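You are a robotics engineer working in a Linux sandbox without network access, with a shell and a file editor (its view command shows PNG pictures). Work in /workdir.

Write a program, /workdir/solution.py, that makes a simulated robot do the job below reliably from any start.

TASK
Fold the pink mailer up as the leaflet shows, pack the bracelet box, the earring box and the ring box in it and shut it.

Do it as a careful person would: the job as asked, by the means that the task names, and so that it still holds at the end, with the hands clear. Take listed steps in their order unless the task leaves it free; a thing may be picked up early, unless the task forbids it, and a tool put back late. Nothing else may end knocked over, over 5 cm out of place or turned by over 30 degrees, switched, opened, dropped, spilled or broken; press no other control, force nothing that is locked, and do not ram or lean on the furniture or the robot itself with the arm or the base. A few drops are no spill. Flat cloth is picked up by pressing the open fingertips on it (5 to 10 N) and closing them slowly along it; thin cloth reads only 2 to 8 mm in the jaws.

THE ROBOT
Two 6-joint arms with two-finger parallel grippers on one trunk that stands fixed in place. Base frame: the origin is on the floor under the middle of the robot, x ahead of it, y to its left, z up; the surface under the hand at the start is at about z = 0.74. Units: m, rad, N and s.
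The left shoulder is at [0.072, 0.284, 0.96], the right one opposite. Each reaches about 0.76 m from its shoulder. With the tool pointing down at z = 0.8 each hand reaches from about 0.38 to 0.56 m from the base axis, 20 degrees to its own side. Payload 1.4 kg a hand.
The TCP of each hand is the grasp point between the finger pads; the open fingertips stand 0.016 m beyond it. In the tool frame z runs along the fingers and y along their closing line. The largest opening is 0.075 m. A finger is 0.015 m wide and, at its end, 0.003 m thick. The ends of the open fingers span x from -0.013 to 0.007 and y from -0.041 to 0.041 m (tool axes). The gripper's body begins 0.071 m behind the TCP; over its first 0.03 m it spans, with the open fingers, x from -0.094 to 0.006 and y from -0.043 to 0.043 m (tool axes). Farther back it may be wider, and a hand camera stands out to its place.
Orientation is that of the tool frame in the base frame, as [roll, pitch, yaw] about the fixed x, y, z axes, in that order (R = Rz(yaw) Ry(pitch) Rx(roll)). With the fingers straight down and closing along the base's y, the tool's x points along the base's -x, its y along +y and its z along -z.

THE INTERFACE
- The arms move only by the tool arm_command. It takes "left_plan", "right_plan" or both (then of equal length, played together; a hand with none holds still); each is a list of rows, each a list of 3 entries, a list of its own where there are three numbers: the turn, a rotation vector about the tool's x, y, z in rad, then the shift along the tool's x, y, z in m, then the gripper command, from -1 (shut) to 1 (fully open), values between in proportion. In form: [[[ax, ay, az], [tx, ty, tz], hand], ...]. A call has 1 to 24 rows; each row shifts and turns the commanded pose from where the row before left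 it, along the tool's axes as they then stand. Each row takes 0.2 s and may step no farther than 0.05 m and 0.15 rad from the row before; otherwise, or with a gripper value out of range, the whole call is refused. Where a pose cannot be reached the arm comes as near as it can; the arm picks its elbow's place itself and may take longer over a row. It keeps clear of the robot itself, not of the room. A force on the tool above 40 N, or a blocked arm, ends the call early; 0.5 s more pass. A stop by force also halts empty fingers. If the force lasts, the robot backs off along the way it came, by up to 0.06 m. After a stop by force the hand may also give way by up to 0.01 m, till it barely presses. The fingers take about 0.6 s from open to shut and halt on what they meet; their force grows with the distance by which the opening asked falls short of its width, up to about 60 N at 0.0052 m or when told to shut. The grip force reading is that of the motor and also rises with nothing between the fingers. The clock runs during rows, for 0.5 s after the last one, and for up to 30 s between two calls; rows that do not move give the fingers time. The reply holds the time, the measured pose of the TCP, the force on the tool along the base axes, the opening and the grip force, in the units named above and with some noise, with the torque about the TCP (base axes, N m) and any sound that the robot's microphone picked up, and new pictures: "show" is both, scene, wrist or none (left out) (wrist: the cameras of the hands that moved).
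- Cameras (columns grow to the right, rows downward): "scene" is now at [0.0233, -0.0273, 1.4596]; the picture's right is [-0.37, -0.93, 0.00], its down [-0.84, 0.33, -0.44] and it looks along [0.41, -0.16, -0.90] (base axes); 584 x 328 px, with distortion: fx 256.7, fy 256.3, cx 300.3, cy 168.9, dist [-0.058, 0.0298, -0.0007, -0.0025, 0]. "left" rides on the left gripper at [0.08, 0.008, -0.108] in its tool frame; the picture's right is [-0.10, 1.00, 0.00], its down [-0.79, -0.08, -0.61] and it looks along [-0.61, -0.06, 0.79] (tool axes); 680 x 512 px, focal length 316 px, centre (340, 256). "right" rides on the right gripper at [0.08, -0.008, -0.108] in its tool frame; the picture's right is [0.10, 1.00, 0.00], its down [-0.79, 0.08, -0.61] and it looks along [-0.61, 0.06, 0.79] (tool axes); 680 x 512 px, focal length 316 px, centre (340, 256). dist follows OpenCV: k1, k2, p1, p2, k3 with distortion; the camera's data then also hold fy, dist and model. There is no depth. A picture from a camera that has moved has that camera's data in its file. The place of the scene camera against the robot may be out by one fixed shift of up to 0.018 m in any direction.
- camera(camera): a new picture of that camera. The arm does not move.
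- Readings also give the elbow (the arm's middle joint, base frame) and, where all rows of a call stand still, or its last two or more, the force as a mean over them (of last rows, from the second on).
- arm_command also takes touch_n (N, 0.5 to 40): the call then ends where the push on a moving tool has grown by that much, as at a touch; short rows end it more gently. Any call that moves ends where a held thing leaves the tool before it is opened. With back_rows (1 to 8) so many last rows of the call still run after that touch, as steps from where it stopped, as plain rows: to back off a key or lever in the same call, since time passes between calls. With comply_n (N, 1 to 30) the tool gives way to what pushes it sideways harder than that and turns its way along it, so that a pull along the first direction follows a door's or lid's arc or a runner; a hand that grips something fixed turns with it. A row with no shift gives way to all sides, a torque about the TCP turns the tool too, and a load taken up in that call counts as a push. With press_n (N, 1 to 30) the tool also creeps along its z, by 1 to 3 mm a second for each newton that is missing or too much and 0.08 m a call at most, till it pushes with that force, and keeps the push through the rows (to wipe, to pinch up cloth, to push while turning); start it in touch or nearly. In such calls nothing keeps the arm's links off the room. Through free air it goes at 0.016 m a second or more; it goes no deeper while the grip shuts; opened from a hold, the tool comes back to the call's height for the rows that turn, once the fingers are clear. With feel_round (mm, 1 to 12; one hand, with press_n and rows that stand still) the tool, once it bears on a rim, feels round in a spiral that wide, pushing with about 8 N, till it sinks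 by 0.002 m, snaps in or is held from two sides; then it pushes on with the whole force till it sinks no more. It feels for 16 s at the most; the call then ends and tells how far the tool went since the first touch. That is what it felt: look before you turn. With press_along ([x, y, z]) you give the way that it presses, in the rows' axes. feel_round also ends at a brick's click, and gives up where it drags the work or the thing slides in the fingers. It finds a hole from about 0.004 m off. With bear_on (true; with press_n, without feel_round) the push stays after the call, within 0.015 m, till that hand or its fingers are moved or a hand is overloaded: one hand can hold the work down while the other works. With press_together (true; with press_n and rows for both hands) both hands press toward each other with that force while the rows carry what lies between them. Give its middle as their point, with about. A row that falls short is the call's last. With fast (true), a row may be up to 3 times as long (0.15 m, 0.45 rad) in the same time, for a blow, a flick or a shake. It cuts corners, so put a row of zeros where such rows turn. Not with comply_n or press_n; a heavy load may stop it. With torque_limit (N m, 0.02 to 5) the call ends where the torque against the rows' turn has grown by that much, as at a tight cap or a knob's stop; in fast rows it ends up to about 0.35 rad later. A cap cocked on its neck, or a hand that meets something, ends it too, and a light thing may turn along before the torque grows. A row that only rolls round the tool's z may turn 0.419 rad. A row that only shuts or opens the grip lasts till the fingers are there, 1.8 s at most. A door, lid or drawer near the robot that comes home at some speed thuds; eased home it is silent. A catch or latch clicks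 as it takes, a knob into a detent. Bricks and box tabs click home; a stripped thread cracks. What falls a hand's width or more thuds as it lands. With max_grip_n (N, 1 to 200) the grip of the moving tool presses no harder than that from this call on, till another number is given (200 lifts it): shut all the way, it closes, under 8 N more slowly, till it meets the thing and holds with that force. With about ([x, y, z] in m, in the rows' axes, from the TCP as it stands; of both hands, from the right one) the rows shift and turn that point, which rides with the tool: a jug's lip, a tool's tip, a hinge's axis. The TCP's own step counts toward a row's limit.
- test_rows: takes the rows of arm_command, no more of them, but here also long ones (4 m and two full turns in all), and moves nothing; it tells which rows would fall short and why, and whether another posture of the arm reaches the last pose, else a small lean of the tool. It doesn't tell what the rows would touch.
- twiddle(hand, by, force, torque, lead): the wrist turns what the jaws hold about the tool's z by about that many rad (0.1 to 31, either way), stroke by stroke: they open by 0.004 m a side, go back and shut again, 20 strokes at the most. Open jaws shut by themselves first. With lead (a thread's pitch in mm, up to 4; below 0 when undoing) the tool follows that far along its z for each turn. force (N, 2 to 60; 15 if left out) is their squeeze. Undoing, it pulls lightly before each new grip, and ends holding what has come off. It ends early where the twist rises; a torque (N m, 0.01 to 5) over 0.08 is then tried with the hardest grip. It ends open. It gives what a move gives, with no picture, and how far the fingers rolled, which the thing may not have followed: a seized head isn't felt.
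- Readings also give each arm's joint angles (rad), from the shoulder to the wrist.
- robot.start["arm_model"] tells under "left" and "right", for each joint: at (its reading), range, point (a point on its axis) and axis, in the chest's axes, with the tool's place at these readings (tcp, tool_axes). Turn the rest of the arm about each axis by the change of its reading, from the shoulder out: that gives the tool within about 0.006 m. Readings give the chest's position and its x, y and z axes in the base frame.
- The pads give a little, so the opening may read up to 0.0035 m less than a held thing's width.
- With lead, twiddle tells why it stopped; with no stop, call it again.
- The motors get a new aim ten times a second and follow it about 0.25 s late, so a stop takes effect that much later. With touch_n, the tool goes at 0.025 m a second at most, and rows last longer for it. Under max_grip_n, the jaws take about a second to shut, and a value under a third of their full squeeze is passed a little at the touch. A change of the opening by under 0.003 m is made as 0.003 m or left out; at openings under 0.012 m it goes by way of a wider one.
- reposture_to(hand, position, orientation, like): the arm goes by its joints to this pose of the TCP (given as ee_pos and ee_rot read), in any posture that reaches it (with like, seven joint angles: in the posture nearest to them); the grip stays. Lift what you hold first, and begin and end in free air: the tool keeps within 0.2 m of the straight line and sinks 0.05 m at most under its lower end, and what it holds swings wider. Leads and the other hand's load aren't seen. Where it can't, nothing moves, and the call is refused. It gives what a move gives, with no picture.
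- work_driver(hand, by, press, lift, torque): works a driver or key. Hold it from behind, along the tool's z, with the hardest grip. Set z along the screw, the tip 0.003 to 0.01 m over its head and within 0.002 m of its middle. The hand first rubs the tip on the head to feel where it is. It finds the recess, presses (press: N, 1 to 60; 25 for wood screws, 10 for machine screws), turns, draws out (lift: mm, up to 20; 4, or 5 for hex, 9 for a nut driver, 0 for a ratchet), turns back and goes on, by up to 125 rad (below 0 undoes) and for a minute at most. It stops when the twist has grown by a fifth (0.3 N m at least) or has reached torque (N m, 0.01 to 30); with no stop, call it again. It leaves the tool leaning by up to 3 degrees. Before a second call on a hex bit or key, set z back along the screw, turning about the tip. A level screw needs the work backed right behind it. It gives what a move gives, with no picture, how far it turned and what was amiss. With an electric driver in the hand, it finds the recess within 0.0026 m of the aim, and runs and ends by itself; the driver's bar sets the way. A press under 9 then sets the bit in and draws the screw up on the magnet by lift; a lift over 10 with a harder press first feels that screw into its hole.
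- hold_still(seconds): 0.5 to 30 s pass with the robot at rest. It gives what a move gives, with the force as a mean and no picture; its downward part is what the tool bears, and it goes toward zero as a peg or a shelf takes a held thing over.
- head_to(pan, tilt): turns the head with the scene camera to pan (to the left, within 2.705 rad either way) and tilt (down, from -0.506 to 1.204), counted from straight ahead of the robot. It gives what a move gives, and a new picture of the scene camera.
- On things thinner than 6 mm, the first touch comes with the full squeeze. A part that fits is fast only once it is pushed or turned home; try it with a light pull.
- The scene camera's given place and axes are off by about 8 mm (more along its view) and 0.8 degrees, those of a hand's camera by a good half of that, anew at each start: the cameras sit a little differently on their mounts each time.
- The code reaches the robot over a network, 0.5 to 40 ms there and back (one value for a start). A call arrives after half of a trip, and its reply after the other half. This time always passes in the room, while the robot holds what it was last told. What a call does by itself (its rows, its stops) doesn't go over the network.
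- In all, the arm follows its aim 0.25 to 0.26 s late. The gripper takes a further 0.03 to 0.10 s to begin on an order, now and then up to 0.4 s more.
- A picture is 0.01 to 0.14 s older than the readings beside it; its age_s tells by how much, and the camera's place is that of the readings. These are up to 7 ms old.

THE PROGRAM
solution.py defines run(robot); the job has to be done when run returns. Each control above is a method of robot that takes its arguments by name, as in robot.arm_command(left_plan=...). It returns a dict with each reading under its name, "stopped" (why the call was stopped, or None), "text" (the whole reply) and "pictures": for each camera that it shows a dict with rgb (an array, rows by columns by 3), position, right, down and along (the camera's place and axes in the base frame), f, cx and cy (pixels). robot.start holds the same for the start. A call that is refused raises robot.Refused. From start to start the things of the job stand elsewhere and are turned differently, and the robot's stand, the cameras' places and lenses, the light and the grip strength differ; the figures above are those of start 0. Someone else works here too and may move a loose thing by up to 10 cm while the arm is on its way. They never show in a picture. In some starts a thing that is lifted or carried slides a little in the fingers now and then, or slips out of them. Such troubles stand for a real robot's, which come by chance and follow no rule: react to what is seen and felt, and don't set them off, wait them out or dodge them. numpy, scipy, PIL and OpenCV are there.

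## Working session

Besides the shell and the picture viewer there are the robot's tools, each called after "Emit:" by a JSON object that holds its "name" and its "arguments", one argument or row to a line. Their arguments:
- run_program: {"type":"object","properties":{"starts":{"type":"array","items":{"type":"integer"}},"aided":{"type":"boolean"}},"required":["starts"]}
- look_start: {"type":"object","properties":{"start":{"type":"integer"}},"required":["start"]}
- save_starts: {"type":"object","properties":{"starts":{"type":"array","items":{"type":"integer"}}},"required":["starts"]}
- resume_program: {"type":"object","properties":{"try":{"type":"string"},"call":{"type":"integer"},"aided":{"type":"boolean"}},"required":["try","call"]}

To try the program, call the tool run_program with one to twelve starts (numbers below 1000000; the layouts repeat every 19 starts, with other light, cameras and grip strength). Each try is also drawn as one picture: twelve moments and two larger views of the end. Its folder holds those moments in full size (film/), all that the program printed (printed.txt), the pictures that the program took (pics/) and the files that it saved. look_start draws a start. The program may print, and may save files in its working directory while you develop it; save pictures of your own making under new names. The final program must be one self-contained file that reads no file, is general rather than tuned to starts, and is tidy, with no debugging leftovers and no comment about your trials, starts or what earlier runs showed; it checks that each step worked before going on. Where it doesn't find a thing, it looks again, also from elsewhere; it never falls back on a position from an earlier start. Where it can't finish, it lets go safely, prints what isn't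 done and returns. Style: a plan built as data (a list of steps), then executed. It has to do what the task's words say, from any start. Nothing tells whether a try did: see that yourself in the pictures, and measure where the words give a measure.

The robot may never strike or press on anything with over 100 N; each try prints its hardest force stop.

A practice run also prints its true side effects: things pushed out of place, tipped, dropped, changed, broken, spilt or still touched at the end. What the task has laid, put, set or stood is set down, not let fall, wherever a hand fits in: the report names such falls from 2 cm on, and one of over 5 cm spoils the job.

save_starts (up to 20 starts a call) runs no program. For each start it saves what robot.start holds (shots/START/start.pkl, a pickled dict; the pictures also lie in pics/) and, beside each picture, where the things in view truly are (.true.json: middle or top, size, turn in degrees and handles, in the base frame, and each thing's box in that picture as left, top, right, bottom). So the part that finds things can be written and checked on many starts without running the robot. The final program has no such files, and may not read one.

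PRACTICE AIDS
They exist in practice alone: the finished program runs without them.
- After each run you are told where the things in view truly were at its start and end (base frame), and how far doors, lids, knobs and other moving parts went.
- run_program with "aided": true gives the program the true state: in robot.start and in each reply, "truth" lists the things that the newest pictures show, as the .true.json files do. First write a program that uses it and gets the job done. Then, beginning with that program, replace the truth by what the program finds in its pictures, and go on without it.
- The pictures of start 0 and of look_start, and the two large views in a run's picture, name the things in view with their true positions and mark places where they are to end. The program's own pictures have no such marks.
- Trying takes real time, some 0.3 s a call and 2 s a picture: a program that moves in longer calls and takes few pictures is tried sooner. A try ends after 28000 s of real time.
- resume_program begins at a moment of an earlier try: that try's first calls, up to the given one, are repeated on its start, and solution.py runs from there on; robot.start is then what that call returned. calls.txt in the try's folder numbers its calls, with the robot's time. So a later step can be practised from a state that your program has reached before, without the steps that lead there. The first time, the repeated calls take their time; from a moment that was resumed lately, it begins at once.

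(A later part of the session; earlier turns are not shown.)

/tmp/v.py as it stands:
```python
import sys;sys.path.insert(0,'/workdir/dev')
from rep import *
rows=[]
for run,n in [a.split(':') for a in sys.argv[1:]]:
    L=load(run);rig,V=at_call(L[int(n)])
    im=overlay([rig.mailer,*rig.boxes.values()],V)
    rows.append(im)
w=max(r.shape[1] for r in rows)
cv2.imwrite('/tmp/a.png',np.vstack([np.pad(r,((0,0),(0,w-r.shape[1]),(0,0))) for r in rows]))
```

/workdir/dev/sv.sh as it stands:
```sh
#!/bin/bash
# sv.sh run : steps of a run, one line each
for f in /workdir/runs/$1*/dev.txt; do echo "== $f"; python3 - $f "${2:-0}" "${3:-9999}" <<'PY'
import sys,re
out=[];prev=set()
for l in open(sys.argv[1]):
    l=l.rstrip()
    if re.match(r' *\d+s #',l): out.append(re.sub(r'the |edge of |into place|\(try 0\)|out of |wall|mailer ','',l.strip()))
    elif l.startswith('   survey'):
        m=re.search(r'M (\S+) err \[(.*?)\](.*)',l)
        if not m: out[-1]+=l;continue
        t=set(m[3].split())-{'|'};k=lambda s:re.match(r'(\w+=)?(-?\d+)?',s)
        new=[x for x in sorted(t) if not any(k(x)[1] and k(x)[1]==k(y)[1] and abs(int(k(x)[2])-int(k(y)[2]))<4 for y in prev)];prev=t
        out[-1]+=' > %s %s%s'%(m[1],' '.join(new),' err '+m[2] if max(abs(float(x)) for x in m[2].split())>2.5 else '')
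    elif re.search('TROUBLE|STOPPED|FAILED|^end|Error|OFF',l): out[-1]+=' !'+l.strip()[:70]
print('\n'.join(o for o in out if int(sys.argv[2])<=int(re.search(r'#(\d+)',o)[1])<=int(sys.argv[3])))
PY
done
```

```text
truly, at the end (base frame, m): pink mailer right wall top middle [0.348, -0.113, 0.803], turned to 84.9 degrees (shut 90.0, open 0.0); pink mailer left wall top middle [0.347, 0.068, 0.803], turned to 88.2 degrees (shut 90.0, open 0.0); pink mailer right outer wall middle [0.348, -0.116, 0.772], turned to 89.6 degrees (shut 90.0, open 0.0); pink mailer left outer wall middle [0.347, 0.071, 0.772], turned to 89.5 degrees (shut 90.0, open 0.0); pink mailer right inner wall middle [0.348, -0.109, 0.773], turned to 94.4 degrees (shut 90.0, open 0.0); pink mailer right lid wing middle [0.349, -0.104, 0.778], turned to 90.9 degrees (shut 90.0, open 0.0); pink mailer left lid wing middle [0.348, 0.06, 0.778], turned to 89.0 degrees (shut 90.0, open 0.0); pink mailer left inner wall middle [0.347, 0.064, 0.773], turned to 91.1 degrees (shut 90.0, open 0.0); pink mailer lid middle [0.348, -0.023, 0.8], turned to 91.5 degrees (shut 90.0, open 0.0); pink mailer front wall middle [0.291, -0.023, 0.772], turned to 89.3 degrees (shut 90.0, open 0.0); pink mailer tuck flap middle [0.294, -0.023, 0.771], turned to 88.1 degrees (shut 90.0, open 0.0); pink mailer back wall middle [0.403, -0.022, 0.772], turned to 90.9 degrees (shut 90.0, open 0.0)
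truly, parts that move: pink mailer left front ear turns from 90 (shut) to 0 (open) degrees: -0 at the start, -1.4 to 143.7 on the way, 89.5 at the end; pink mailer left outer wall turns from 90 (shut) to 0 (open) degrees: -0 at the start, -0.3 to 90.4 on the way, 89.5 at the end; pink mailer right front ear turns from 90 (shut) to 0 (open) degrees: -0 at the start, -1.4 to 143.6 on the way, 89.5 at the end; pink mailer left wall top turns from 90 (shut) to 0 (open) degrees: 0 at the start, -1.3 to 98 on the way, 88.2 at the end; pink mailer left inner wall turns from 90 (shut) to 0 (open) degrees: 0 at the start, 0 to 110.5 on the way, 91.1 at the end; pink mailer right outer wall turns from 90 (shut) to 0 (open) degrees: -0 at the start, -0.2 to 90.5 on the way, 89.6 at the end; pink mailer right wall top turns from 90 (shut) to 0 (open) degrees: 0 at the start, -1.5 to 89.6 on the way, 84.9 at the end; pink mailer front wall turns from 90 (shut) to 0 (open) degrees: 0 at the start, 0 to 134.8 on the way, 89.3 at the end
Trying to move the boxes out of the way: the bracelet box is not where it was
Trying to pack the bracelet box: the bracelet box is not where it was
done

start 24: the program ran to its end; ended at 301 s after 136 calls; force stops 0; side effects: none; picture: runs/072_start24/film.png
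truly, at the start (base frame, m): pink mailer middle [0.308, -0.196, 0.741], turned -74.0 degrees; bracelet box middle [0.381, -0.471, 0.749], turned 53.0 degrees; pink mailer inside top [0.312, -0.195, 0.743], turned -74.0 degrees; earring box middle [0.257, -0.435, 0.749], turned -73.0 degrees; ring box middle [0.346, 0.205, 0.75], turned -99.0 degrees; pink mailer left inner wall middle [0.257, -0.012, 0.741], turned to 0.0 degrees (shut 90.0, open 0.0); pink mailer left wall top middle [0.266, -0.044, 0.741], turned to 0.0 degrees (shut 90.0, open 0.0); pink mailer left outer wall middle [0.275, -0.076, 0.741], turned to -0.0 degrees (shut 90.0, open 0.0); pink mailer right wall top middle [0.351, -0.348, 0.741], turned to 0.0 degrees (shut 90.0, open 0.0); pink mailer right outer wall middle [0.342, -0.315, 0.741], turned to -0.0 degrees (shut 90.0, open 0.0); pink mailer right front ear middle [0.257, -0.329, 0.741], turned to -0.0 degrees (shut 90.0, open 0.0); pink mailer right inner wall middle [0.36, -0.38, 0.741], turned to 0.0 degrees (shut 90.0, open 0.0); pink mailer left back ear middle [0.36, -0.062, 0.741], turned to 0.0 degrees (shut 90.0, open 0.0); pink mailer left front ear middle [0.195, -0.108, 0.741], turned to -0.0 degrees (shut 90.0, open 0.0); pink mailer right back ear middle [0.422, -0.283, 0.741], turned to 0.0 degrees (shut 90.0, open 0.0); pink mailer front wall middle [0.225, -0.219, 0.741], turned to 0.0 degrees (shut 90.0, open 0.0)
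truly, at the end (base frame, m): pink mailer middle [0.31, -0.201, 0.742], turned -73.0 degrees; bracelet box middle [0.381, -0.471, 0.749], turned 53.0 degrees; pink mailer inside top [0.313, -0.2, 0.743], turned -73.0 degrees; earring box middle [0.257, -0.435, 0.749], turned -73.0 degrees; ring box middle [0.308, 0.292, 0.75], turned 0.0 degrees; pink mailer right outer wall middle [0.345, -0.32, 0.742], turned to 0.1 degrees (shut 90.0, open 0.0); pink mailer right wall top middle [0.355, -0.352, 0.742], turned to 0.0 degrees (shut 90.0, open 0.0); pink mailer right back ear middle [0.425, -0.286, 0.742], turned to 0.1 degrees (shut 90.0, open 0.0); pink mailer right front ear middle [0.261, -0.336, 0.742], turned to 0.1 degrees (shut 90.0, open 0.0); pink mailer right inner wall middle [0.365, -0.384, 0.742], turned to -0.0 degrees (shut 90.0, open 0.0); pink mailer back wall middle [0.393, -0.176, 0.742], turned to -0.0 degrees (shut 90.0, open 0.0); pink mailer front wall middle [0.227, -0.226, 0.742], turned to 0.1 degrees (shut 90.0, open 0.0); pink mailer right lid wing middle [0.506, -0.251, 0.742], turned to 0.1 degrees (shut 90.0, open 0.0); pink mailer left inner wall middle [0.254, -0.018, 0.743], turned to 3.5 degrees (shut 90.0, open 0.0); pink mailer lid middle [0.475, -0.151, 0.742], turned to 0.0 degrees (shut 90.0, open 0.0); pink mailer left outer wall middle [0.274, -0.082, 0.742], turned to 0.1 degrees (shut 90.0, open 0.0)
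truly, parts that move: pink mailer left inner wall turns from 90 (shut) to 0 (open) degrees: 0 at the start, 0 to 18.2 on the way, 3.5 at the end; pink mailer left wall top turns from 90 (shut) to 0 (open) degrees: 0 at the start, -1.5 to 4.2 on the way, -1.4 at the end; pink mailer left outer wall turns from 90 (shut) to 0 (open) degrees: -0 at the start, -0.2 to 0.1 on the way, 0.1 at the end; pink mailer right wall top turns from 90 (shut) to 0 (open) degrees: 0 at the start, 0 to 0 on the way, 0 at the end; pink mailer right outer wall turns from 90 (shut) to 0 (open) degrees: -0 at the start, -0 to 0.1 on the way, 0.1 at the end; pink mailer right front ear turns from 90 (shut) to 0 (open) degrees: -0 at the start, -0 to 0.1 on the way, 0.1 at the end; pink mailer right inner wall turns from 90 (shut) to 0 (open) degrees: 0 at the start, 0 to 0 on the way, -0 at the end; pink mailer left back ear turns from 90 (shut) to 0 (open) degrees: 0 at the start, 0 to 0 on the way, 0 at the end
Trying to lift an edge to pull by: a hand fell short of its way
Trying to lift an edge to pull by: a hand fell short of its way
STOPPED could not lift an edge to pull by

start 26: the program ran to its end; ended at 974 s after 352 calls; force stops 0; side effects: none; picture: runs/072_start26/film.png
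truly, at the start (base frame, m): pink mailer middle [0.356, 0.071, 0.741], turned -107.0 degrees; bracelet box middle [0.373, -0.239, 0.749], turned -77.0 degrees; pink mailer inside top [0.359, 0.07, 0.743], turned -107.0 degrees; earring box middle [0.296, -0.241, 0.749], turned -101.0 degrees; ring box middle [0.343, 0.393, 0.75], turned -93.0 degrees; pink mailer right wall top middle [0.309, -0.08, 0.741], turned to 0.0 degrees (shut 90.0, open 0.0); pink mailer left front ear middle [0.308, 0.206, 0.741], turned to -0.0 degrees (shut 90.0, open 0.0); pink mailer right inner wall middle [0.299, -0.112, 0.741], turned to 0.0 degrees (shut 90.0, open 0.0); pink mailer right outer wall middle [0.319, -0.047, 0.741], turned to -0.0 degrees (shut 90.0, open 0.0); pink mailer left outer wall middle [0.392, 0.189, 0.741], turned to -0.0 degrees (shut 90.0, open 0.0); pink mailer left wall top middle [0.402, 0.222, 0.741], turned to 0.0 degrees (shut 90.0, open 0.0); pink mailer right back ear middle [0.403, -0.064, 0.741], turned to 0.0 degrees (shut 90.0, open 0.0); pink mailer left inner wall middle [0.412, 0.253, 0.741], turned to 0.0 degrees (shut 90.0, open 0.0); pink mailer right front ear middle [0.24, -0.013, 0.741], turned to -0.0 degrees (shut 90.0, open 0.0); pink mailer front wall middle [0.273, 0.097, 0.741], turned to 0.0 degrees (shut 90.0, open 0.0); pink mailer left back ear middle [0.471, 0.155, 0.741], turned to 0.0 degrees (shut 90.0, open 0.0)
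truly, at the end (base frame, m): pink mailer right wall top middle [0.361, -0.115, 0.803], turned to 77.9 degrees (shut 90.0, open 0.0); pink mailer left wall top middle [0.363, 0.065, 0.803], turned to 87.9 degrees (shut 90.0, open 0.0); pink mailer right outer wall middle [0.361, -0.119, 0.772], turned to 89.7 degrees (shut 90.0, open 0.0); pink mailer right inner wall middle [0.361, -0.111, 0.774], turned to 101.2 degrees (shut 90.0, open 0.0); pink mailer right lid wing middle [0.362, -0.107, 0.778], turned to 89.0 degrees (shut 90.0, open 0.0); pink mailer left outer wall middle [0.363, 0.068, 0.772], turned to 89.5 degrees (shut 90.0, open 0.0); pink mailer left lid wing middle [0.363, 0.057, 0.778], turned to 89.0 degrees (shut 90.0, open 0.0); pink mailer left inner wall middle [0.363, 0.061, 0.773], turned to 91.4 degrees (shut 90.0, open 0.0); pink mailer lid middle [0.362, -0.025, 0.8], turned to 91.4 degrees (shut 90.0, open 0.0); pink mailer front wall middle [0.305, -0.024, 0.772], turned to 89.3 degrees (shut 90.0, open 0.0); pink mailer tuck flap middle [0.308, -0.024, 0.771], turned to 88.2 degrees (shut 90.0, open 0.0); pink mailer back wall middle [0.418, -0.026, 0.772], turned to 91.0 degrees (shut 90.0, open 0.0); polishing cloth middle [0.571, -0.422, 0.756], its own corners [[0.478, -0.362, 0.741], [0.474, -0.43, 0.748], [0.645, -0.459, 0.741], [0.661, -0.36, 0.741]], 28% lying open; mailer leaflet middle [0.754, 0.138, 0.873], turned -99.0 degrees
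truly, parts that move: pink mailer right wall top turns from 90 (shut) to 0 (open) degrees: 0 at the start, -1.1 to 81.5 on the way, 77.9 at the end; pink mailer left front ear turns from 90 (shut) to 0 (open) degrees: -0 at the start, -2.8 to 143.8 on the way, 89.5 at the end; pink mailer right inner wall turns from 90 (shut) to 0 (open) degrees: 0 at the start, 0 to 123.7 on the way, 101.2 at the end; pink mailer right outer wall turns from 90 (shut) to 0 (open) degrees: -0 at the start, -0.2 to 93 on the way, 89.7 at the end; pink mailer left outer wall turns from 90 (shut) to 0 (open) degrees: -0 at the start, -0.2 to 90.4 on the way, 89.5 at the end; pink mailer left wall top turns from 90 (shut) to 0 (open) degrees: 0 at the start, -0.3 to 89.8 on the way, 87.9 at the end; pink mailer right back ear turns from 90 (shut) to 0 (open) degrees: 0 at the start, -2.5 to 141.5 on the way, 89.5 at the end; pink mailer left inner wall turns from 90 (shut) to 0 (open) degrees: 0 at the start, 0 to 110.6 on the way, 91.4 at the end
done

start 27: the program ran to its end; ended at 982 s after 347 calls; force stops 0; side effects: none; picture: runs/072_start27/film.png
truly, at the start (base frame, m): pink mailer middle [0.277, -0.049, 0.741], turned -100.0 degrees; bracelet box middle [0.416, -0.325, 0.749], turned 22.0 degrees; pink mailer inside top [0.281, -0.05, 0.743], turned -100.0 degrees; earring box middle [0.28, -0.322, 0.749], turned -85.0 degrees; ring box middle [0.341, 0.293, 0.75], turned -80.0 degrees; pink mailer left outer wall middle [0.299, 0.073, 0.741], turned to -0.0 degrees (shut 90.0, open 0.0); pink mailer left front ear middle [0.213, 0.079, 0.741], turned to -0.0 degrees (shut 90.0, open 0.0); pink mailer left wall top middle [0.305, 0.106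, 0.741], turned to 0.0 degrees (shut 90.0, open 0.0); pink mailer left inner wall middle [0.311, 0.139, 0.741], turned to 0.0 degrees (shut 90.0, open 0.0); pink mailer left back ear middle [0.381, 0.049, 0.741], turned to 0.0 degrees (shut 90.0, open 0.0); pink mailer front wall middle [0.192, -0.034, 0.741], turned to 0.0 degrees (shut 90.0, open 0.0); pink mailer back wall middle [0.363, -0.064, 0.741], turned to -0.0 degrees (shut 90.0, open 0.0); pink mailer right back ear middle [0.341, -0.177, 0.741], turned to 0.0 degrees (shut 90.0, open 0.0); pink mailer right inner wall middle [0.243, -0.237, 0.741], turned to 0.0 degrees (shut 90.0, open 0.0); pink mailer right wall top middle [0.249, -0.204, 0.741], turned to 0.0 degrees (shut 90.0, open 0.0); pink mailer left lid wing middle [0.466, 0.023, 0.741], turned to 0.0 degrees (shut 90.0, open 0.0)
truly, at the end (base frame, m): pink mailer left wall top middle [0.36, 0.075, 0.803], turned to 88.9 degrees (shut 90.0, open 0.0); pink mailer right wall top middle [0.366, -0.105, 0.803], turned to 89.3 degrees (shut 90.0, open 0.0); pink mailer left outer wall middle [0.36, 0.078, 0.772], turned to 89.5 degrees (shut 90.0, open 0.0); pink mailer right outer wall middle [0.366, -0.109, 0.772], turned to 89.5 degrees (shut 90.0, open 0.0); pink mailer left lid wing middle [0.361, 0.067, 0.778], turned to 89.0 degrees (shut 90.0, open 0.0); pink mailer left inner wall middle [0.36, 0.071, 0.773], turned to 90.4 degrees (shut 90.0, open 0.0); pink mailer right lid wing middle [0.366, -0.097, 0.778], turned to 90.0 degrees (shut 90.0, open 0.0); pink mailer right inner wall middle [0.365, -0.101, 0.773], turned to 90.0 degrees (shut 90.0, open 0.0); pink mailer lid middle [0.363, -0.015, 0.8], turned to 91.5 degrees (shut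 90.0, open 0.0); pink mailer front wall middle [0.306, -0.017, 0.772], turned to 89.3 degrees (shut 90.0, open 0.0); pink mailer tuck flap middle [0.309, -0.017, 0.771], turned to 88.1 degrees (shut 90.0, open 0.0); pink mailer back wall middle [0.419, -0.013, 0.772], turned to 90.9 degrees (shut 90.0, open 0.0); polishing cloth middle [0.568, -0.525, 0.758], its own corners [[0.476, -0.47, 0.751], [0.474, -0.538, 0.747], [0.645, -0.559, 0.741], [0.66, -0.459, 0.742]], 27% lying open; mailer leaflet middle [0.737, -0.135, 0.873], turned -98.0 degrees
truly, parts that move: pink mailer left outer wall turns from 90 (shut) to 0 (open) degrees: -0 at the start, -0.1 to 90.4 on the way, 89.5 at the end; pink mailer left front ear turns from 90 (shut) to 0 (open) degrees: -0 at the start, -9.3 to 143.9 on the way, 89.5 at the end; pink mailer left wall top turns from 90 (shut) to 0 (open) degrees: 0 at the start, -1.1 to 90.7 on the way, 88.9 at the end; pink mailer left inner wall turns from 90 (shut) to 0 (open) degrees: 0 at the start, 0 to 108.2 on the way, 90.4 at the end; pink mailer left back ear turns from 90 (shut) to 0 (open) degrees: 0 at the start, -3.4 to 143.8 on the way, 89.5 at the end; pink mailer front wall turns from 90 (shut) to 0 (open) degrees: 0 at the start, 0 to 139.4 on the way, 89.3 at the end; pink mailer back wall turns from 90 (shut) to 0 (open) degrees: -0 at the start, -0.2 to 136.3 on the way, 90.9 at the end; pink mailer right back ear turns from 90 (shut) to 0 (open) degrees: 0 at the start, -3.4 to 141.5 on the way, 89.5 at the end
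done

start 29: the program ran to its end; ended at 964 s after 331 calls; force stops 0; side effects: none; picture: runs/072_start29/film.png
truly, at the start (base frame, m): pink mailer middle [0.395, -0.13, 0.741], turned -68.0 degrees; bracelet box middle [0.472, -0.428, 0.749], turned -79.0 degrees; pink mailer inside top [0.399, -0.129, 0.743], turned -68.0 degrees; earring box middle [0.329, -0.388, 0.749], turned -93.0 degrees; ring box middle [0.381, 0.245, 0.75], turned -109.0 degrees; pink mailer right front ear middle [0.358, -0.269, 0.741], turned to -0.0 degrees (shut 90.0, open 0.0); pink mailer left front ear middle [0.273, -0.055, 0.741], turned to -0.0 degrees (shut 90.0, open 0.0); pink mailer left wall top middle [0.336, 0.016, 0.741], turned to 0.0 degrees (shut 90.0, open 0.0); pink mailer left inner wall middle [0.324, 0.047, 0.741], turned to 0.0 degrees (shut 90.0, open 0.0); pink mailer left outer wall middle [0.349, -0.015, 0.741], turned to -0.0 degrees (shut 90.0, open 0.0); pink mailer right outer wall middle [0.441, -0.245, 0.741], turned to -0.0 degrees (shut 90.0, open 0.0); pink mailer right wall top middle [0.454, -0.277, 0.741], turned to 0.0 degrees (shut 90.0, open 0.0); pink mailer front wall middle [0.314, -0.162, 0.741], turned to 0.0 degrees (shut 90.0, open 0.0); pink mailer right inner wall middle [0.466, -0.308, 0.741], turned to 0.0 degrees (shut 90.0, open 0.0); pink mailer left back ear middle [0.432, 0.008, 0.741], turned to 0.0 degrees (shut 90.0, open 0.0); pink mailer right back ear middle [0.517, -0.205, 0.741], turned to 0.0 degrees (shut 90.0, open 0.0)
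truly, at the end (base frame, m): pink mailer middle [0.4, -0.013, 0.742], turned -92.0 degrees; bracelet box middle [0.472, -0.428, 0.749], turned -79.0 degrees; pink mailer inside top [0.404, -0.013, 0.743], turned -92.0 degrees; earring box middle [0.329, -0.388, 0.749], turned -93.0 degrees; ring box middle [0.328, 0.286, 0.75], turned -91.0 degrees; pink mailer right inner wall middle [0.394, -0.203, 0.75], turned to 16.4 degrees (shut 90.0, open 0.0); pink mailer left inner wall middle [0.406, 0.177, 0.75], turned to 15.7 degrees (shut 90.0, open 0.0); pink mailer right wall top middle [0.395, -0.171, 0.742], turned to -0.7 degrees (shut 90.0, open 0.0); pink mailer right lid wing middle [0.504, -0.119, 0.847], turned to 22.0 degrees (shut 90.0, open 0.0); pink mailer left wall top middle [0.405, 0.145, 0.742], turned to 1.1 degrees (shut 90.0, open 0.0); pink mailer left lid wing middle [0.517, 0.088, 0.842], turned to 0.1 degrees (shut 90.0, open 0.0); pink mailer right back ear middle [0.441, -0.107, 0.778], turned to 84.1 degrees (shut 90.0, open 0.0); pink mailer right outer wall middle [0.396, -0.137, 0.742], turned to 0.5 degrees (shut 90.0, open 0.0); pink mailer left back ear middle [0.471, 0.1, 0.769], turned to -0.2 degrees (shut 90.0, open 0.0); pink mailer left outer wall middle [0.404, 0.111, 0.742], turned to -0.0 degrees (shut 90.0, open 0.0); pink mailer right front ear middle [0.312, -0.125, 0.751], turned to 0.1 degrees (shut 90.0, open 0.0)
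truly, parts that move: pink mailer right front ear turns from 90 (shut) to 0 (open) degrees: -0 at the start, -0 to 0.2 on the way, 0.1 at the end; pink mailer left front ear turns from 90 (shut) to 0 (open) degrees: -0 at the start, -0 to 0.3 on the way, 0.2 at the end; pink mailer left wall top turns from 90 (shut) to 0 (open) degrees: 0 at the start, -1.9 to 8.1 on the way, 1.1 at the end; pink mailer left inner wall turns from 90 (shut) to 0 (open) degrees: 0 at the start, 0 to 38.4 on the way, 15.7 at the end; pink mailer left outer wall turns from 90 (shut) to 0 (open) degrees: -0 at the start, -0.3 to 4.2 on the way, -0 at the end; pink mailer right outer wall turns from 90 (shut) to 0 (open) degrees: -0 at the start, -0.2 to 0.8 on the way, 0.5 at the end; pink mailer right wall top turns from 90 (shut) to 0 (open) degrees: 0 at the start, -0.9 to 4.8 on the way, -0.7 at the end; pink mailer front wall turns from 90 (shut) to 0 (open) degrees: 0 at the start, 0 to 53 on the way, 19 at the end
Trying to raise the back wall: stopped in row 11 (right hand): the arm was blocked; the commanded pose is now the measured one
STOPPED could not fold the right front ear in

start 30: the program ran to its end; ended at 938 s after 337 calls; force stops 0; side effects: none; picture: runs/072_start30/film.png
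truly, at the start (base frame, m): pink mailer middle [0.45, 0.103, 0.741], turned -93.0 degrees; bracelet box middle [0.471, -0.278, 0.749], turned 41.0 degrees; pink mailer inside top [0.454, 0.103, 0.743], turned -93.0 degrees; earring box middle [0.374, -0.245, 0.749], turned -113.0 degrees; ring box middle [0.45, 0.364, 0.75], turned -84.0 degrees; pink mailer right front ear middle [0.359, -0.008, 0.741], turned to -0.0 degrees (shut 90.0, open 0.0); pink mailer right inner wall middle [0.441, -0.088, 0.741], turned to 0.0 degrees (shut 90.0, open 0.0); pink mailer front wall middle [0.364, 0.107, 0.741], turned to 0.0 degrees (shut 90.0, open 0.0); pink mailer right wall top middle [0.443, -0.055, 0.741], turned to 0.0 degrees (shut 90.0, open 0.0); pink mailer left front ear middle [0.37, 0.222, 0.741], turned to -0.0 degrees (shut 90.0, open 0.0); pink mailer right outer wall middle [0.444, -0.021, 0.741], turned to -0.0 degrees (shut 90.0, open 0.0); pink mailer left outer wall middle [0.456, 0.227, 0.741], turned to -0.0 degrees (shut 90.0, open 0.0); pink mailer left wall top middle [0.458, 0.261, 0.741], turned to 0.0 degrees (shut 90.0, open 0.0); pink mailer right back ear middle [0.53, -0.016, 0.741], turned to 0.0 degrees (shut 90.0, open 0.0); pink mailer left inner wall middle [0.46, 0.294, 0.741], turned to 0.0 degrees (shut 90.0, open 0.0); pink mailer back wall middle [0.537, 0.099, 0.741], turned to -0.0 degrees (shut 90.0, open 0.0)
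truly, at the end (base frame, m): pink mailer right wall top middle [0.356, -0.112, 0.803], turned to 85.5 degrees (shut 90.0, open 0.0); pink mailer left wall top middle [0.351, 0.069, 0.803], turned to 88.4 degrees (shut 90.0, open 0.0); pink mailer right outer wall middle [0.356, -0.115, 0.772], turned to 89.6 degrees (shut 90.0, open 0.0); pink mailer left outer wall middle [0.351, 0.072, 0.772], turned to 89.5 degrees (shut 90.0, open 0.0); pink mailer right lid wing middle [0.357, -0.104, 0.778], turned to 89.6 degrees (shut 90.0, open 0.0); pink mailer right inner wall middle [0.356, -0.108, 0.773], turned to 93.8 degrees (shut 90.0, open 0.0); pink mailer left lid wing middle [0.352, 0.061, 0.778], turned to 89.0 degrees (shut 90.0, open 0.0); pink mailer left inner wall middle [0.351, 0.065, 0.773], turned to 90.9 degrees (shut 90.0, open 0.0); pink mailer lid middle [0.354, -0.021, 0.8], turned to 91.5 degrees (shut 90.0, open 0.0); pink mailer front wall middle [0.297, -0.023, 0.772], turned to 89.3 degrees (shut 90.0, open 0.0); pink mailer tuck flap middle [0.3, -0.023, 0.771], turned to 88.1 degrees (shut 90.0, open 0.0); pink mailer back wall middle [0.41, -0.02, 0.772], turned to 90.9 degrees (shut 90.0, open 0.0); polishing cloth middle [0.67, -0.422, 0.757], its own corners [[0.595, -0.358, 0.741], [0.573, -0.433, 0.748], [0.745, -0.459, 0.741], [0.761, -0.359, 0.742]], 27% lying open
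truly, parts that move: pink mailer right front ear turns from 90 (shut) to 0 (open) degrees: -0 at the start, -5.2 to 143.9 on the way, 89.5 at the end; pink mailer right inner wall turns from 90 (shut) to 0 (open) degrees: 0 at the start, 0 to 123.3 on the way, 93.8 at the end; pink mailer front wall turns from 90 (shut) to 0 (open) degrees: 0 at the start, 0 to 137.4 on the way, 89.3 at the end; pink mailer right wall top turns from 90 (shut) to 0 (open) degrees: 0 at the start, -1 to 88.9 on the way, 85.5 at the end; pink mailer left front ear turns from 90 (shut) to 0 (open) degrees: -0 at the start, -5.2 to 143.7 on the way, 89.5 at the end; pink mailer right outer wall turns from 90 (shut) to 0 (open) degrees: -0 at the start, -0.2 to 92.6 on the way, 89.6 at the end; pink mailer left outer wall turns from 90 (shut) to 0 (open) degrees: -0 at the start, -0.2 to 90.4 on the way, 89.5 at the end; pink mailer left wall top turns from 90 (shut) to 0 (open) degrees: 0 at the start, -1.1 to 89 on the way, 88.4 at the end
done

start 31: the program ran to its end; ended at 185 s after 67 calls; force stops 0; side effects: none; picture: runs/072_start31/film.png
truly, at the start (base frame, m): pink mailer middle [0.42, -0.023, 0.741], turned -75.0 degrees; bracelet box middle [0.478, -0.339, 0.749], turned -152.0 degrees; pink mailer inside top [0.424, -0.022, 0.743], turned -75.0 degrees; earring box middle [0.365, -0.321, 0.749], turned -114.0 degrees; ring box middle [0.447, 0.278, 0.75], turned -86.0 degrees; pink mailer left front ear middle [0.308, 0.065, 0.741], turned to -0.0 degrees (shut 90.0, open 0.0); pink mailer left outer wall middle [0.388, 0.096, 0.741], turned to -0.0 degrees (shut 90.0, open 0.0); pink mailer left wall top middle [0.379, 0.129,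 0.741], turned to 0.0 degrees (shut 90.0, open 0.0); pink mailer left inner wall middle [0.37, 0.161, 0.741], turned to 0.0 degrees (shut 90.0, open 0.0); pink mailer right front ear middle [0.368, -0.157, 0.741], turned to -0.0 degrees (shut 90.0, open 0.0); pink mailer right inner wall middle [0.47, -0.208, 0.741], turned to 0.0 degrees (shut 90.0, open 0.0); pink mailer right wall top middle [0.462, -0.176, 0.741], turned to 0.0 degrees (shut 90.0, open 0.0); pink mailer right outer wall middle [0.453, -0.143, 0.741], turned to -0.0 degrees (shut 90.0, open 0.0); pink mailer front wall middle [0.337, -0.046, 0.741], turned to 0.0 degrees (shut 90.0, open 0.0); pink mailer left back ear middle [0.473, 0.11, 0.741], turned to 0.0 degrees (shut 90.0, open 0.0); pink mailer back wall middle [0.504, -0.001, 0.741], turned to -0.0 degrees (shut 90.0, open 0.0)
truly, at the end (base frame, m): pink mailer middle [0.42, -0.023, 0.741], turned -75.0 degrees; bracelet box middle [0.478, -0.339, 0.749], turned -152.0 degrees; pink mailer inside top [0.424, -0.022, 0.743], turned -75.0 degrees; earring box middle [0.365, -0.321, 0.749], turned -114.0 degrees; ring box middle [0.447, 0.278, 0.75], turned -86.0 degrees; pink mailer left inner wall middle [0.37, 0.161, 0.741], turned to 0.0 degrees (shut 90.0, open 0.0); pink mailer right inner wall middle [0.47, -0.208, 0.741], turned to 0.0 degrees (shut 90.0, open 0.0); pink mailer left wall top middle [0.379, 0.129, 0.741], turned to 0.0 degrees (shut 90.0, open 0.0); pink mailer right wall top middle [0.462, -0.176, 0.741], turned to 0.0 degrees (shut 90.0, open 0.0); pink mailer left outer wall middle [0.388, 0.096, 0.741], turned to -0.0 degrees (shut 90.0, open 0.0); pink mailer right outer wall middle [0.453, -0.143, 0.741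], turned to -0.0 degrees (shut 90.0, open 0.0); pink mailer right front ear middle [0.368, -0.157, 0.741], turned to -0.0 degrees (shut 90.0, open 0.0); pink mailer left back ear middle [0.473, 0.11, 0.741], turned to 0.0 degrees (shut 90.0, open 0.0); pink mailer left front ear middle [0.308, 0.065, 0.741], turned to -0.0 degrees (shut 90.0, open 0.0); pink mailer right back ear middle [0.533, -0.112, 0.741], turned to 0.0 degrees (shut 90.0, open 0.0); pink mailer left lid wing middle [0.56, 0.123, 0.741], turned to 0.0 degrees (shut 90.0, open 0.0)
truly, parts that move: pink mailer left front ear turns from 90 (shut) to 0 (open) degrees: -0 at the start, -0 to -0 on the way, -0 at the end; pink mailer left outer wall turns from 90 (shut) to 0 (open) degrees: -0 at the start, -0 to -0 on the way, -0 at the end; pink mailer left wall top turns from 90 (shut) to 0 (open) degrees: 0 at the start, 0 to 0 on the way, 0 at the end; pink mailer left inner wall turns from 90 (shut) to 0 (open) degrees: 0 at the start, 0 to 0 on the way, 0 at the end; pink mailer right front ear turns from 90 (shut) to 0 (open) degrees: -0 at the start, -0 to -0 on the way, -0 at the end; pink mailer right inner wall turns from 90 (shut) to 0 (open) degrees: 0 at the start, 0 to 0 on the way, 0 at the end; pink mailer right wall top turns from 90 (shut) to 0 (open) degrees: 0 at the start, 0 to 0 on the way, 0 at the end; pink mailer right outer wall turns from 90 (shut) to 0 (open) degrees: -0 at the start, -0 to -0 on the way, -0 at the end
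Trying to move the boxes out of the way: the bracelet box is not where it was
Trying to move the boxes out of the way: the bracelet box is not where it was
Trying to move the boxes out of the way: the bracelet box is not where it was
Trying to move the boxes out of the way: the bracelet box is not where it was
Trying to move the boxes out of the way: the bracelet box is not where it was
Trying to move the boxes out of the way: the bracelet box is not where it was
Trying to move the boxes out of the way: the bracelet box is not where it was
Trying to move the boxes out of the way: the bracelet box is not where it was
STOPPED could not move the boxes out of the way

start 33: the program ran to its end; ended at 179 s after 62 calls; force stops 0; side effects: none; picture: runs/072_start33/film.png
truly, at the start (base frame, m): pink mailer middle [0.262, -0.155, 0.741], turned -84.0 degrees; bracelet box middle [0.371, -0.434, 0.749], turned -117.0 degrees; pink mailer inside top [0.266, -0.154, 0.743], turned -84.0 degrees; earring box middle [0.283, -0.439, 0.749], turned -79.0 degrees; ring box middle [0.369, 0.206, 0.75], turned -74.0 degrees; pink mailer left wall top middle [0.246, 0.002, 0.741], turned to 0.0 degrees (shut 90.0, open 0.0); pink mailer left outer wall middle [0.249, -0.032, 0.741], turned to -0.0 degrees (shut 90.0, open 0.0); pink mailer left inner wall middle [0.242, 0.035, 0.741], turned to 0.0 degrees (shut 90.0, open 0.0); pink mailer left back ear middle [0.335, -0.032, 0.741], turned to 0.0 degrees (shut 90.0, open 0.0); pink mailer left front ear middle [0.165, -0.049, 0.741], turned to -0.0 degrees (shut 90.0, open 0.0); pink mailer right inner wall middle [0.282, -0.345, 0.741], turned to 0.0 degrees (shut 90.0, open 0.0); pink mailer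 right wall top middle [0.278, -0.312, 0.741], turned to 0.0 degrees (shut 90.0, open 0.0); pink mailer right outer wall middle [0.275, -0.278, 0.741], turned to -0.0 degrees (shut 90.0, open 0.0); pink mailer left lid wing middle [0.423, -0.033, 0.741], turned to 0.0 degrees (shut 90.0, open 0.0); pink mailer right back ear middle [0.359, -0.26, 0.741], turned to 0.0 degrees (shut 90.0, open 0.0); pink mailer back wall middle [0.349, -0.146, 0.741], turned to -0.0 degrees (shut 90.0, open 0.0)
truly, at the end (base frame, m): pink mailer middle [0.262, -0.155, 0.741], turned -84.0 degrees; bracelet box middle [0.371, -0.434, 0.749], turned -117.0 degrees; pink mailer inside top [0.266, -0.154, 0.743], turned -84.0 degrees; earring box middle [0.283, -0.439, 0.749], turned -79.0 degrees; ring box middle [0.369, 0.206, 0.75], turned -74.0 degrees; pink mailer right back ear middle [0.359, -0.26, 0.741], turned to 0.0 degrees (shut 90.0, open 0.0); pink mailer right outer wall middle [0.275, -0.278, 0.741], turned to -0.0 degrees (shut 90.0, open 0.0); pink mailer right wall top middle [0.278, -0.312, 0.741], turned to 0.0 degrees (shut 90.0, open 0.0); pink mailer right inner wall middle [0.282, -0.345, 0.741], turned to 0.0 degrees (shut 90.0, open 0.0); pink mailer right lid wing middle [0.445, -0.241, 0.741], turned to 0.0 degrees (shut 90.0, open 0.0); pink mailer left inner wall middle [0.242, 0.035, 0.741], turned to 0.0 degrees (shut 90.0, open 0.0); pink mailer right front ear middle [0.189, -0.278, 0.741], turned to -0.0 degrees (shut 90.0, open 0.0); pink mailer back wall middle [0.349, -0.146, 0.741], turned to -0.0 degrees (shut 90.0, open 0.0); pink mailer left wall top middle [0.246, 0.002, 0.741], turned to 0.0 degrees (shut 90.0, open 0.0); pink mailer lid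 middle [0.434, -0.137, 0.741], turned to -0.0 degrees (shut 90.0, open 0.0); pink mailer front wall middle [0.176, -0.164, 0.741], turned to 0.0 degrees (shut 90.0, open 0.0)
truly, parts that move: pink mailer left wall top turns from 90 (shut) to 0 (open) degrees: 0 at the start, 0 to 0 on the way, 0 at the end; pink mailer left outer wall turns from 90 (shut) to 0 (open) degrees: -0 at the start, -0 to -0 on the way, -0 at the end; pink mailer left inner wall turns from 90 (shut) to 0 (open) degrees: 0 at the start, 0 to 0 on the way, 0 at the end; pink mailer left back ear turns from 90 (shut) to 0 (open) degrees: 0 at the start, 0 to 0 on the way, 0 at the end; pink mailer left front ear turns from 90 (shut) to 0 (open) degrees: -0 at the start, -0 to -0 on the way, -0 at the end; pink mailer right inner wall turns from 90 (shut) to 0 (open) degrees: 0 at the start, 0 to 0 on the way, 0 at the end; pink mailer right wall top turns from 90 (shut) to 0 (open) degrees: 0 at the start, 0 to 0 on the way, 0 at the end; pink mailer right outer wall turns from 90 (shut) to 0 (open) degrees: -0 at the start, -0 to -0 on the way, -0 at the end
Trying to move the boxes out of the way: the bracelet box is not where it was
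Trying to move the boxes out of the way: the bracelet box is not where it was
Trying to move the boxes out of the way: the bracelet box is not where it was
Trying to move the boxes out of the way: the bracelet box is not where it was
Trying to move the boxes out of the way: the bracelet box is not where it was
Trying to move the boxes out of the way: the bracelet box is not where it was
Trying to move the boxes out of the way: the bracelet box is not where it was
Trying to move the boxes out of the way: the bracelet box is not where it was
STOPPED could not move the boxes out of the way

start 36: the program ran to its end; ended at 1037 s after 383 calls; force stops 0; side effects: none; picture: runs/072_start36/film.png
truly, at the start (base frame, m): pink mailer middle [0.325, 0.025, 0.741], turned -125.0 degrees; bracelet box middle [0.382, -0.281, 0.749], turned -103.0 degrees; pink mailer inside top [0.328, 0.022, 0.743], turned -125.0 degrees; earring box middle [0.256, -0.302, 0.749], turned -55.0 degrees; ring box middle [0.347, 0.302, 0.75], turned -71.0 degrees; pink mailer left front ear middle [0.321, 0.168, 0.741], turned to -0.0 degrees (shut 90.0, open 0.0); pink mailer front wall middle [0.254, 0.075, 0.741], turned to 0.0 degrees (shut 90.0, open 0.0); pink mailer left outer wall middle [0.396, 0.126, 0.741], turned to -0.0 degrees (shut 90.0, open 0.0); pink mailer left wall top middle [0.416, 0.154, 0.741], turned to 0.0 degrees (shut 90.0, open 0.0); pink mailer left inner wall middle [0.435, 0.181, 0.741], turned to 0.0 degrees (shut 90.0, open 0.0); pink mailer left back ear middle [0.461, 0.069, 0.741], turned to 0.0 degrees (shut 90.0, open 0.0); pink mailer back wall middle [0.396, -0.026, 0.741], turned to -0.0 degrees (shut 90.0, open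 0.0); pink mailer right back ear middle [0.328, -0.119, 0.741], turned to 0.0 degrees (shut 90.0, open 0.0); pink mailer right front ear middle [0.188, -0.02, 0.741], turned to -0.0 degrees (shut 90.0, open 0.0); pink mailer right inner wall middle [0.214, -0.131, 0.741], turned to 0.0 degrees (shut 90.0, open 0.0); pink mailer right wall top middle [0.233, -0.104, 0.741], turned to 0.0 degrees (shut 90.0, open 0.0)
truly, at the end (base frame, m): pink mailer right wall top middle [0.366, -0.114, 0.803], turned to 86.8 degrees (shut 90.0, open 0.0); pink mailer left wall top middle [0.36, 0.067, 0.803], turned to 87.2 degrees (shut 90.0, open 0.0); pink mailer right outer wall middle [0.366, -0.117, 0.772], turned to 89.6 degrees (shut 90.0, open 0.0); pink mailer right inner wall middle [0.366, -0.11, 0.773], turned to 92.5 degrees (shut 90.0, open 0.0); pink mailer left outer wall middle [0.36, 0.07, 0.772], turned to 89.5 degrees (shut 90.0, open 0.0); pink mailer right lid wing middle [0.367, -0.104, 0.778], turned to 92.7 degrees (shut 90.0, open 0.0); pink mailer left lid wing middle [0.361, 0.059, 0.778], turned to 89.0 degrees (shut 90.0, open 0.0); pink mailer left inner wall middle [0.36, 0.063, 0.773], turned to 92.1 degrees (shut 90.0, open 0.0); pink mailer lid middle [0.364, -0.023, 0.8], turned to 91.5 degrees (shut 90.0, open 0.0); pink mailer front wall middle [0.306, -0.025, 0.772], turned to 89.3 degrees (shut 90.0, open 0.0); pink mailer tuck flap middle [0.31, -0.025, 0.771], turned to 88.1 degrees (shut 90.0, open 0.0); pink mailer back wall middle [0.419, -0.022, 0.772], turned to 90.9 degrees (shut 90.0, open 0.0); polishing cloth middle [0.585, -0.46, 0.754], its own corners [[0.509, -0.381, 0.741], [0.478, -0.463, 0.744], [0.641, -0.504, 0.741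], [0.694, -0.414, 0.741]], 32% lying open; mailer leaflet middle [0.777, 0.111, 0.873], turned -75.0 degrees
truly, parts that move: pink mailer left front ear turns from 90 (shut) to 0 (open) degrees: -0 at the start, -6.3 to 144.2 on the way, 89.5 at the end; pink mailer front wall turns from 90 (shut) to 0 (open) degrees: 0 at the start, 0 to 137.9 on the way, 89.3 at the end; pink mailer left outer wall turns from 90 (shut) to 0 (open) degrees: -0 at the start, -0.2 to 90.5 on the way, 89.5 at the end; pink mailer left wall top turns from 90 (shut) to 0 (open) degrees: 0 at the start, -0.6 to 88.6 on the way, 87.2 at the end; pink mailer left inner wall turns from 90 (shut) to 0 (open) degrees: 0 at the start, 0 to 131.7 on the way, 92.1 at the end; pink mailer left back ear turns from 90 (shut) to 0 (open) degrees: 0 at the start, -2.9 to 143 on the way, 89.5 at the end; pink mailer back wall turns from 90 (shut) to 0 (open) degrees: -0 at the start, -0.2 to 136 on the way, 90.9 at the end; pink mailer right back ear turns from 90 (shut) to 0 (open) degrees: 0 at the start, -2.9 to 140.6 on the way, 89.5 at the end
done

start 37: the program ran to its end; ended at 1011 s after 349 calls; force stops 1, the hardest at 40 N; side effects: none; picture: runs/072_start37/film.png
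truly, at the start (base frame, m): pink mailer middle [0.38, -0.184, 0.741], turned -123.0 degrees; bracelet box middle [0.513, -0.459, 0.749], turned -175.0 degrees; pink mailer inside top [0.384, -0.186, 0.743], turned -123.0 degrees; earring box middle [0.368, -0.421, 0.749], turned -77.0 degrees; ring box middle [0.467, 0.189, 0.75], turned -67.0 degrees; pink mailer left front ear middle [0.37, -0.041, 0.741], turned to -0.0 degrees (shut 90.0, open 0.0); pink mailer front wall middle [0.307, -0.137, 0.741], turned to 0.0 degrees (shut 90.0, open 0.0); pink mailer left outer wall middle [0.447, -0.079, 0.741], turned to -0.0 degrees (shut 90.0, open 0.0); pink mailer left wall top middle [0.465, -0.051, 0.741], turned to 0.0 degrees (shut 90.0, open 0.0); pink mailer left inner wall middle [0.483, -0.022, 0.741], turned to 0.0 degrees (shut 90.0, open 0.0); pink mailer right front ear middle [0.246, -0.235, 0.741], turned to -0.0 degrees (shut 90.0, open 0.0); pink mailer right inner wall middle [0.278, -0.345, 0.741], turned to 0.0 degrees (shut 90.0, open 0.0); pink mailer right wall top middle [0.296, -0.317, 0.741], turned to 0.0 degrees (shut 90.0, open 0.0); pink mailer left back ear middle [0.514, -0.133, 0.741], turned to 0.0 degrees (shut 90.0, open 0.0); pink mailer right outer wall middle [0.314, -0.288, 0.741], turned to -0.0 degrees (shut 90.0, open 0.0); pink mailer back wall middle [0.454, -0.231, 0.741], turned to -0.0 degrees (shut 90.0, open 0.0)
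truly, at the end (base frame, m): pink mailer right wall top middle [0.357, -0.113, 0.803], turned to 79.5 degrees (shut 90.0, open 0.0); pink mailer left wall top middle [0.358, 0.068, 0.803], turned to 89.6 degrees (shut 90.0, open 0.0); pink mailer right outer wall middle [0.357, -0.116, 0.772], turned to 89.6 degrees (shut 90.0, open 0.0); pink mailer right inner wall middle [0.357, -0.109, 0.774], turned to 99.7 degrees (shut 90.0, open 0.0); pink mailer right lid wing middle [0.358, -0.104, 0.778], turned to 91.0 degrees (shut 90.0, open 0.0); pink mailer left outer wall middle [0.358, 0.071, 0.772], turned to 89.5 degrees (shut 90.0, open 0.0); pink mailer left lid wing middle [0.359, 0.06, 0.778], turned to 89.0 degrees (shut 90.0, open 0.0); pink mailer left inner wall middle [0.358, 0.064, 0.773], turned to 89.7 degrees (shut 90.0, open 0.0); pink mailer lid middle [0.358, -0.023, 0.8], turned to 91.5 degrees (shut 90.0, open 0.0); pink mailer front wall middle [0.301, -0.022, 0.772], turned to 89.3 degrees (shut 90.0, open 0.0); pink mailer tuck flap middle [0.304, -0.022, 0.771], turned to 88.1 degrees (shut 90.0, open 0.0); pink mailer back wall middle [0.414, -0.023, 0.772], turned to 90.9 degrees (shut 90.0, open 0.0)
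truly, parts that move: pink mailer left front ear turns from 90 (shut) to 0 (open) degrees: -0 at the start, -8.7 to 143.7 on the way, 89.5 at the end; pink mailer front wall turns from 90 (shut) to 0 (open) degrees: 0 at the start, 0 to 139.1 on the way, 89.3 at the end; pink mailer left outer wall turns from 90 (shut) to 0 (open) degrees: -0 at the start, -0.2 to 90.4 on the way, 89.5 at the end; pink mailer left wall top turns from 90 (shut) to 0 (open) degrees: 0 at the start, -1.5 to 95.9 on the way, 89.6 at the end; pink mailer left inner wall turns from 90 (shut) to 0 (open) degrees: 0 at the start, 0 to 110 on the way, 89.7 at the end; pink mailer right front ear turns from 90 (shut) to 0 (open) degrees: -0 at the start, -8.7 to 143.9 on the way, 89.5 at the end; pink mailer right inner wall turns from 90 (shut) to 0 (open) degrees: 0 at the start, 0 to 133.7 on the way, 99.7 at the end; pink mailer right wall top turns from 90 (shut) to 0 (open) degrees: 0 at the start, -1.2 to 83.8 on the way, 79.5 at the end
Trying to roll the left side wall over and latch it: stopped in row 3 (left hand): the force on the tool passed its limit at 40 N (the readings are from after the stop); the commanded pose is now the measured one
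While letting go: a hand fell short of its way
done
```

```bash
cd /workdir/dev; ./sv.sh 072_start29 | cut -c1-200 | head -60; ./sv.sh 072_start24 | cut -c1-200
```

```text
== /workdir/runs/072_start29/dev.txt
0s #0 [0] find and boxes  > 395,-130,22 
57s #20 [1] move boxes way  > 395,-130,22 
85s #34 [1] lift an edge to pull by  > 395,-131,22 Li=4
115s #47 [1] lift an edge to pull by (try 1) > 393,-128,22 
144s #59 [1] lift an edge to pull by (try 2) > 393,-128,22 Li=8
175s #72 [1] lift an edge to pull by (try 3) > 392,-125,22 
198s #80 [1] lift an edge to pull by  > 391,-124,22 
229s #93 [1] lift an edge to pull by (try 1) > 389,-121,22 
260s #106 [1] lift an edge to pull by (try 2) > 389,-121,22 
290s #118 [1] slide   > 332,-49,-10 
324s #129 [2] lift right inner   > 324,-54,-8 Ri=17
350s #141 [3] lift right wing  > 322,-53,-7 Rw=3
382s #154 [3] lift right wing (try 1) > 321,-54,-6 Rw=21
414s #167 [3] crease front   > 323,-55,-6 f=17
447s #178 [4] crease back   > 328,-58,-6 b=25
477s #188 [4] raise back   !TROUBLE stopped in row 11 (right hand): the arm was blocked; the comma > 329,-59,-6 
506s #200 [4] slide   > 333,-45,-11 OFF b=-2 lid=2 err -4.6 -1.3  0.2
536s #211 [4] raise back  (try 1) > 328,-45,-11 b=74 f=80 lid=-16
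576s #221 [6] slide   > 400,-12,-2 
608s #232 [6] fold right back ear in  > 400,-13,-2 Rbe=84 b=68
645s #243 [7] fold right front ear in  > 400,-13,-2 Rfe=4
685s #254 [7] fold right front ear in (try 1) > 400,-13,-2 
724s #265 [7] fold right front ear in (try 2) > 400,-13,-2 
765s #276 [7] fold right front ear in (try 3) > 400,-13,-2 
805s #287 [7] fold right front ear in  > 400,-13,-2 
844s #298 [7] fold right front ear in (try 1) > 400,-13,-2 Rfe=4
884s #309 [7] fold right front ear in (try 2) > 400,-13,-2 Rfe=0+4
924s #320 [7] fold right front ear in (try 3) > 400,-13,-2  !STOPPED could not fold the right front ear in !end 964s
== /workdir/runs/072_start24/dev.txt
0s #0 [0] find and boxes  > 308,-196,16 
57s #20 [1] move boxes way  > 308,-196,16 
88s #34 [1] lift an edge to pull by  > 309,-197,16 
117s #47 [1] lift an edge to pull by (try 1) > 308,-197,16 
144s #61 [1] lift an edge to pull by (try 2) > 309,-198,16 
172s #75 [1] lift an edge to pull by (try 3) !TROUBLE a hand fell short of its way > 309,-198,16 
193s #86 [1] lift an edge to pull by  > 309,-198,16 Li=3
221s #100 [1] lift an edge to pull by (try 1) !TROUBLE a hand fell short of its way > 310,-200,16 
243s #111 [1] lift an edge to pull by (try 2) > 310,-202,17 
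272s #122 [1] lift an edge to pull by (try 3) > 310,-201,17  !STOPPED could not lift an edge to pull by !end 301s
```

```bash
cd /workdir/runs; grep -v "^    [0-9]" 072_start31/dev.txt | head -24 | cut -c1-220; grep -v "^    [0-9]" 072_start33/dev.txt | head -20| cut -c1-220;  grep -n "bracelet" 072_start22/dev.txt | head -20 | cut -c1-200; cat ../dev/v.py
```

```text
   0s #0 [0] find the mailer and the boxes (try 0)
   frame [1.9 3.8 0.4]
   front 250.0 L [-0.2 -0.  -0.4  1.1  1.5 -2.9  6.1 -1.7 -1.  -2.5 -2.1  1.9 -0.2 -0.3  0.5] R [ 0.5 -0.3 -0.3  1.8  0.3 -1.2 13.9  1.7 -1.4  1.3 -1.4 -1.7 -0.   0.1  0.2]
   survey 1s #20 M 420,-23,15 err [ 0.4 -0.   0. ]  |  
  56s #20 [1] move the boxes out of the way (try 0)
      bracelet box 478,-339,-152 in mailer -27,-320,-167 err [ 0.  -1.8  0.1]
      bracelet box None 478,-339,-152
   TROUBLE the bracelet box is not where it was
   survey 1s #25 M 420,-23,15 err [0.4 0.1 0. ]  |  
      bracelet box None 478,-339,-152
  68s #25 [1] move the boxes out of the way (try 1)
      bracelet box 478,-339,-152 in mailer -26,-320,-167 err [-0.3  0.6  0.4]
      bracelet box None 478,-339,-152
   TROUBLE the bracelet box is not where it was
   survey 1s #31 M 420,-23,15 err [ 0.2 -0.2  0. ]  |  
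      bracelet box None 478,-339,-152
  85s #31 [1] move the boxes out of the way (try 2)
      bracelet box 478,-339,-152 in mailer -26,-320,-167 err [0.  0.9 0.6]
      bracelet box None 478,-339,-152
   TROUBLE the bracelet box is not where it was
   survey 1s #37 M 420,-23,15 err [ 0.4 -0.1  0. ]  |  
      bracelet box None 478,-339,-152
 102s #37 [1] move the boxes out of the way (try 3)
      bracelet box 478,-339,-152 in mailer -26,-320,-167 err [-0.1  0.5  0.5]
   0s #0 [0] find the mailer and the boxes (try 0)
   frame [14.5 -1.1 -0.5]
   front 205.0 L [ 0.2 -0.2 -0.2  0.5 -0.1 -0.6 20.8 -1.7  0.2  2.5 -1.6 -3.8  0.3  0.1  0. ] R [-0.9 -0.7 -0.2 -3.2 -1.1 -5.1 -0.8  1.7  0.   8.9  2.3 -8.9 -0.2 -0.5 -0. ]
   survey 1s #20 M 262,-155,6 err [-0.6 -0.1 -0. ]  |  
  56s #20 [1] move the boxes out of the way (try 0)
      bracelet box None 371,-434,-117
   TROUBLE the bracelet box is not where it was
   survey 1s #24 M 262,-155,6 err [-0.5 -0.3  0. ]  |  
      bracelet box None 371,-434,-117
  68s #24 [1] move the boxes out of the way (try 1)
      bracelet box 371,-434,-117 in mailer 79,-289,-123 err [-1.3 -1.4  0.4]
      bracelet box None 371,-434,-117
   TROUBLE the bracelet box is not where it was
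   survey 1s #30 M 262,-155,6 err [-0.2 -0.2  0. ]  |  
      bracelet box None 371,-434,-117
  85s #30 [1] move the boxes out of the way (try 2)
      bracelet box 371,-434,-117 in mailer 79,-289,-123 err [-1.4 -2.1  0.4]
      bracelet box None 371,-434,-117
   TROUBLE the bracelet box is not where it was
   survey 1s #36 M 262,-155,6 err [-0.2 -0.2  0. ]  |  
28:      bracelet box 516,-304,65 in mailer 44,-289,42 err [-0.7  0.3 -0.3]
30:      bracelet box None 470,-353,65
31:   TROUBLE the bracelet box is not where it was
36:      bracelet box None 466,-358,65
40:      bracelet box 466,-358,65 in mailer -23,-319,42 err [-1.4  0.7  0.1]
42:      bracelet box 466,-358,65 in mailer -23,-319,42 err [-1.   0.6 -0.1]
54:      bracelet box 466,-426,1 in mailer -50,-382,-22 err [-0.8 -1.2 -0.5]
411: 890s #333 [12] pack the bracelet box (try 0)
413:      bracelet box 466,-426,1 in mailer 111,-409,0 err [-3.2 -2.3 -0.7]
415:      bracelet box 466,-426,1 in mailer 111,-409,0 err [-1.8 -1.7 -0.7]
428:      bracelet box None 379,-21,0
429:   TROUBLE the bracelet box is not where it was
434:      bracelet box None 379,-21,0
441:      bracelet box None 360,-23,1
442: 934s #353 [12] pack the bracelet box (try 1)
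# v.py run:call ... : overlays of the belief before each survey (or, with run:call:s, after it)
import sys;sys.path.insert(0,'/workdir/dev')
from rep import *
rows=[]
for run,n,*after in [a.split(':') for a in sys.argv[1:]]:
    L=load(run);k=max(k for k in L if k<=int(n));rig,V=at_call(L[k])
    if after:
        S=pickle.load(open(sorted(glob.glob('/workdir/runs/'+run+'*'))[0]+'/states.pkl','rb'));st=min(S,key=lambda s:abs(s['call']-k-1))
        for t in(rig.mailer,*rig.boxes.values()): t.pose,t.angles=alive(st['things'][t.name][0]),st['things'][t.name][1]
    rows.append(overlay([rig.mailer,*rig.boxes.values()],V))
w=max(r.shape[1] for r in rows)
cv2.imwrite('/tmp/a.png',np.vstack([np.pad(r,((0,0),(0,w-r.shape[1]),(0,0))) for r in rows]))
```

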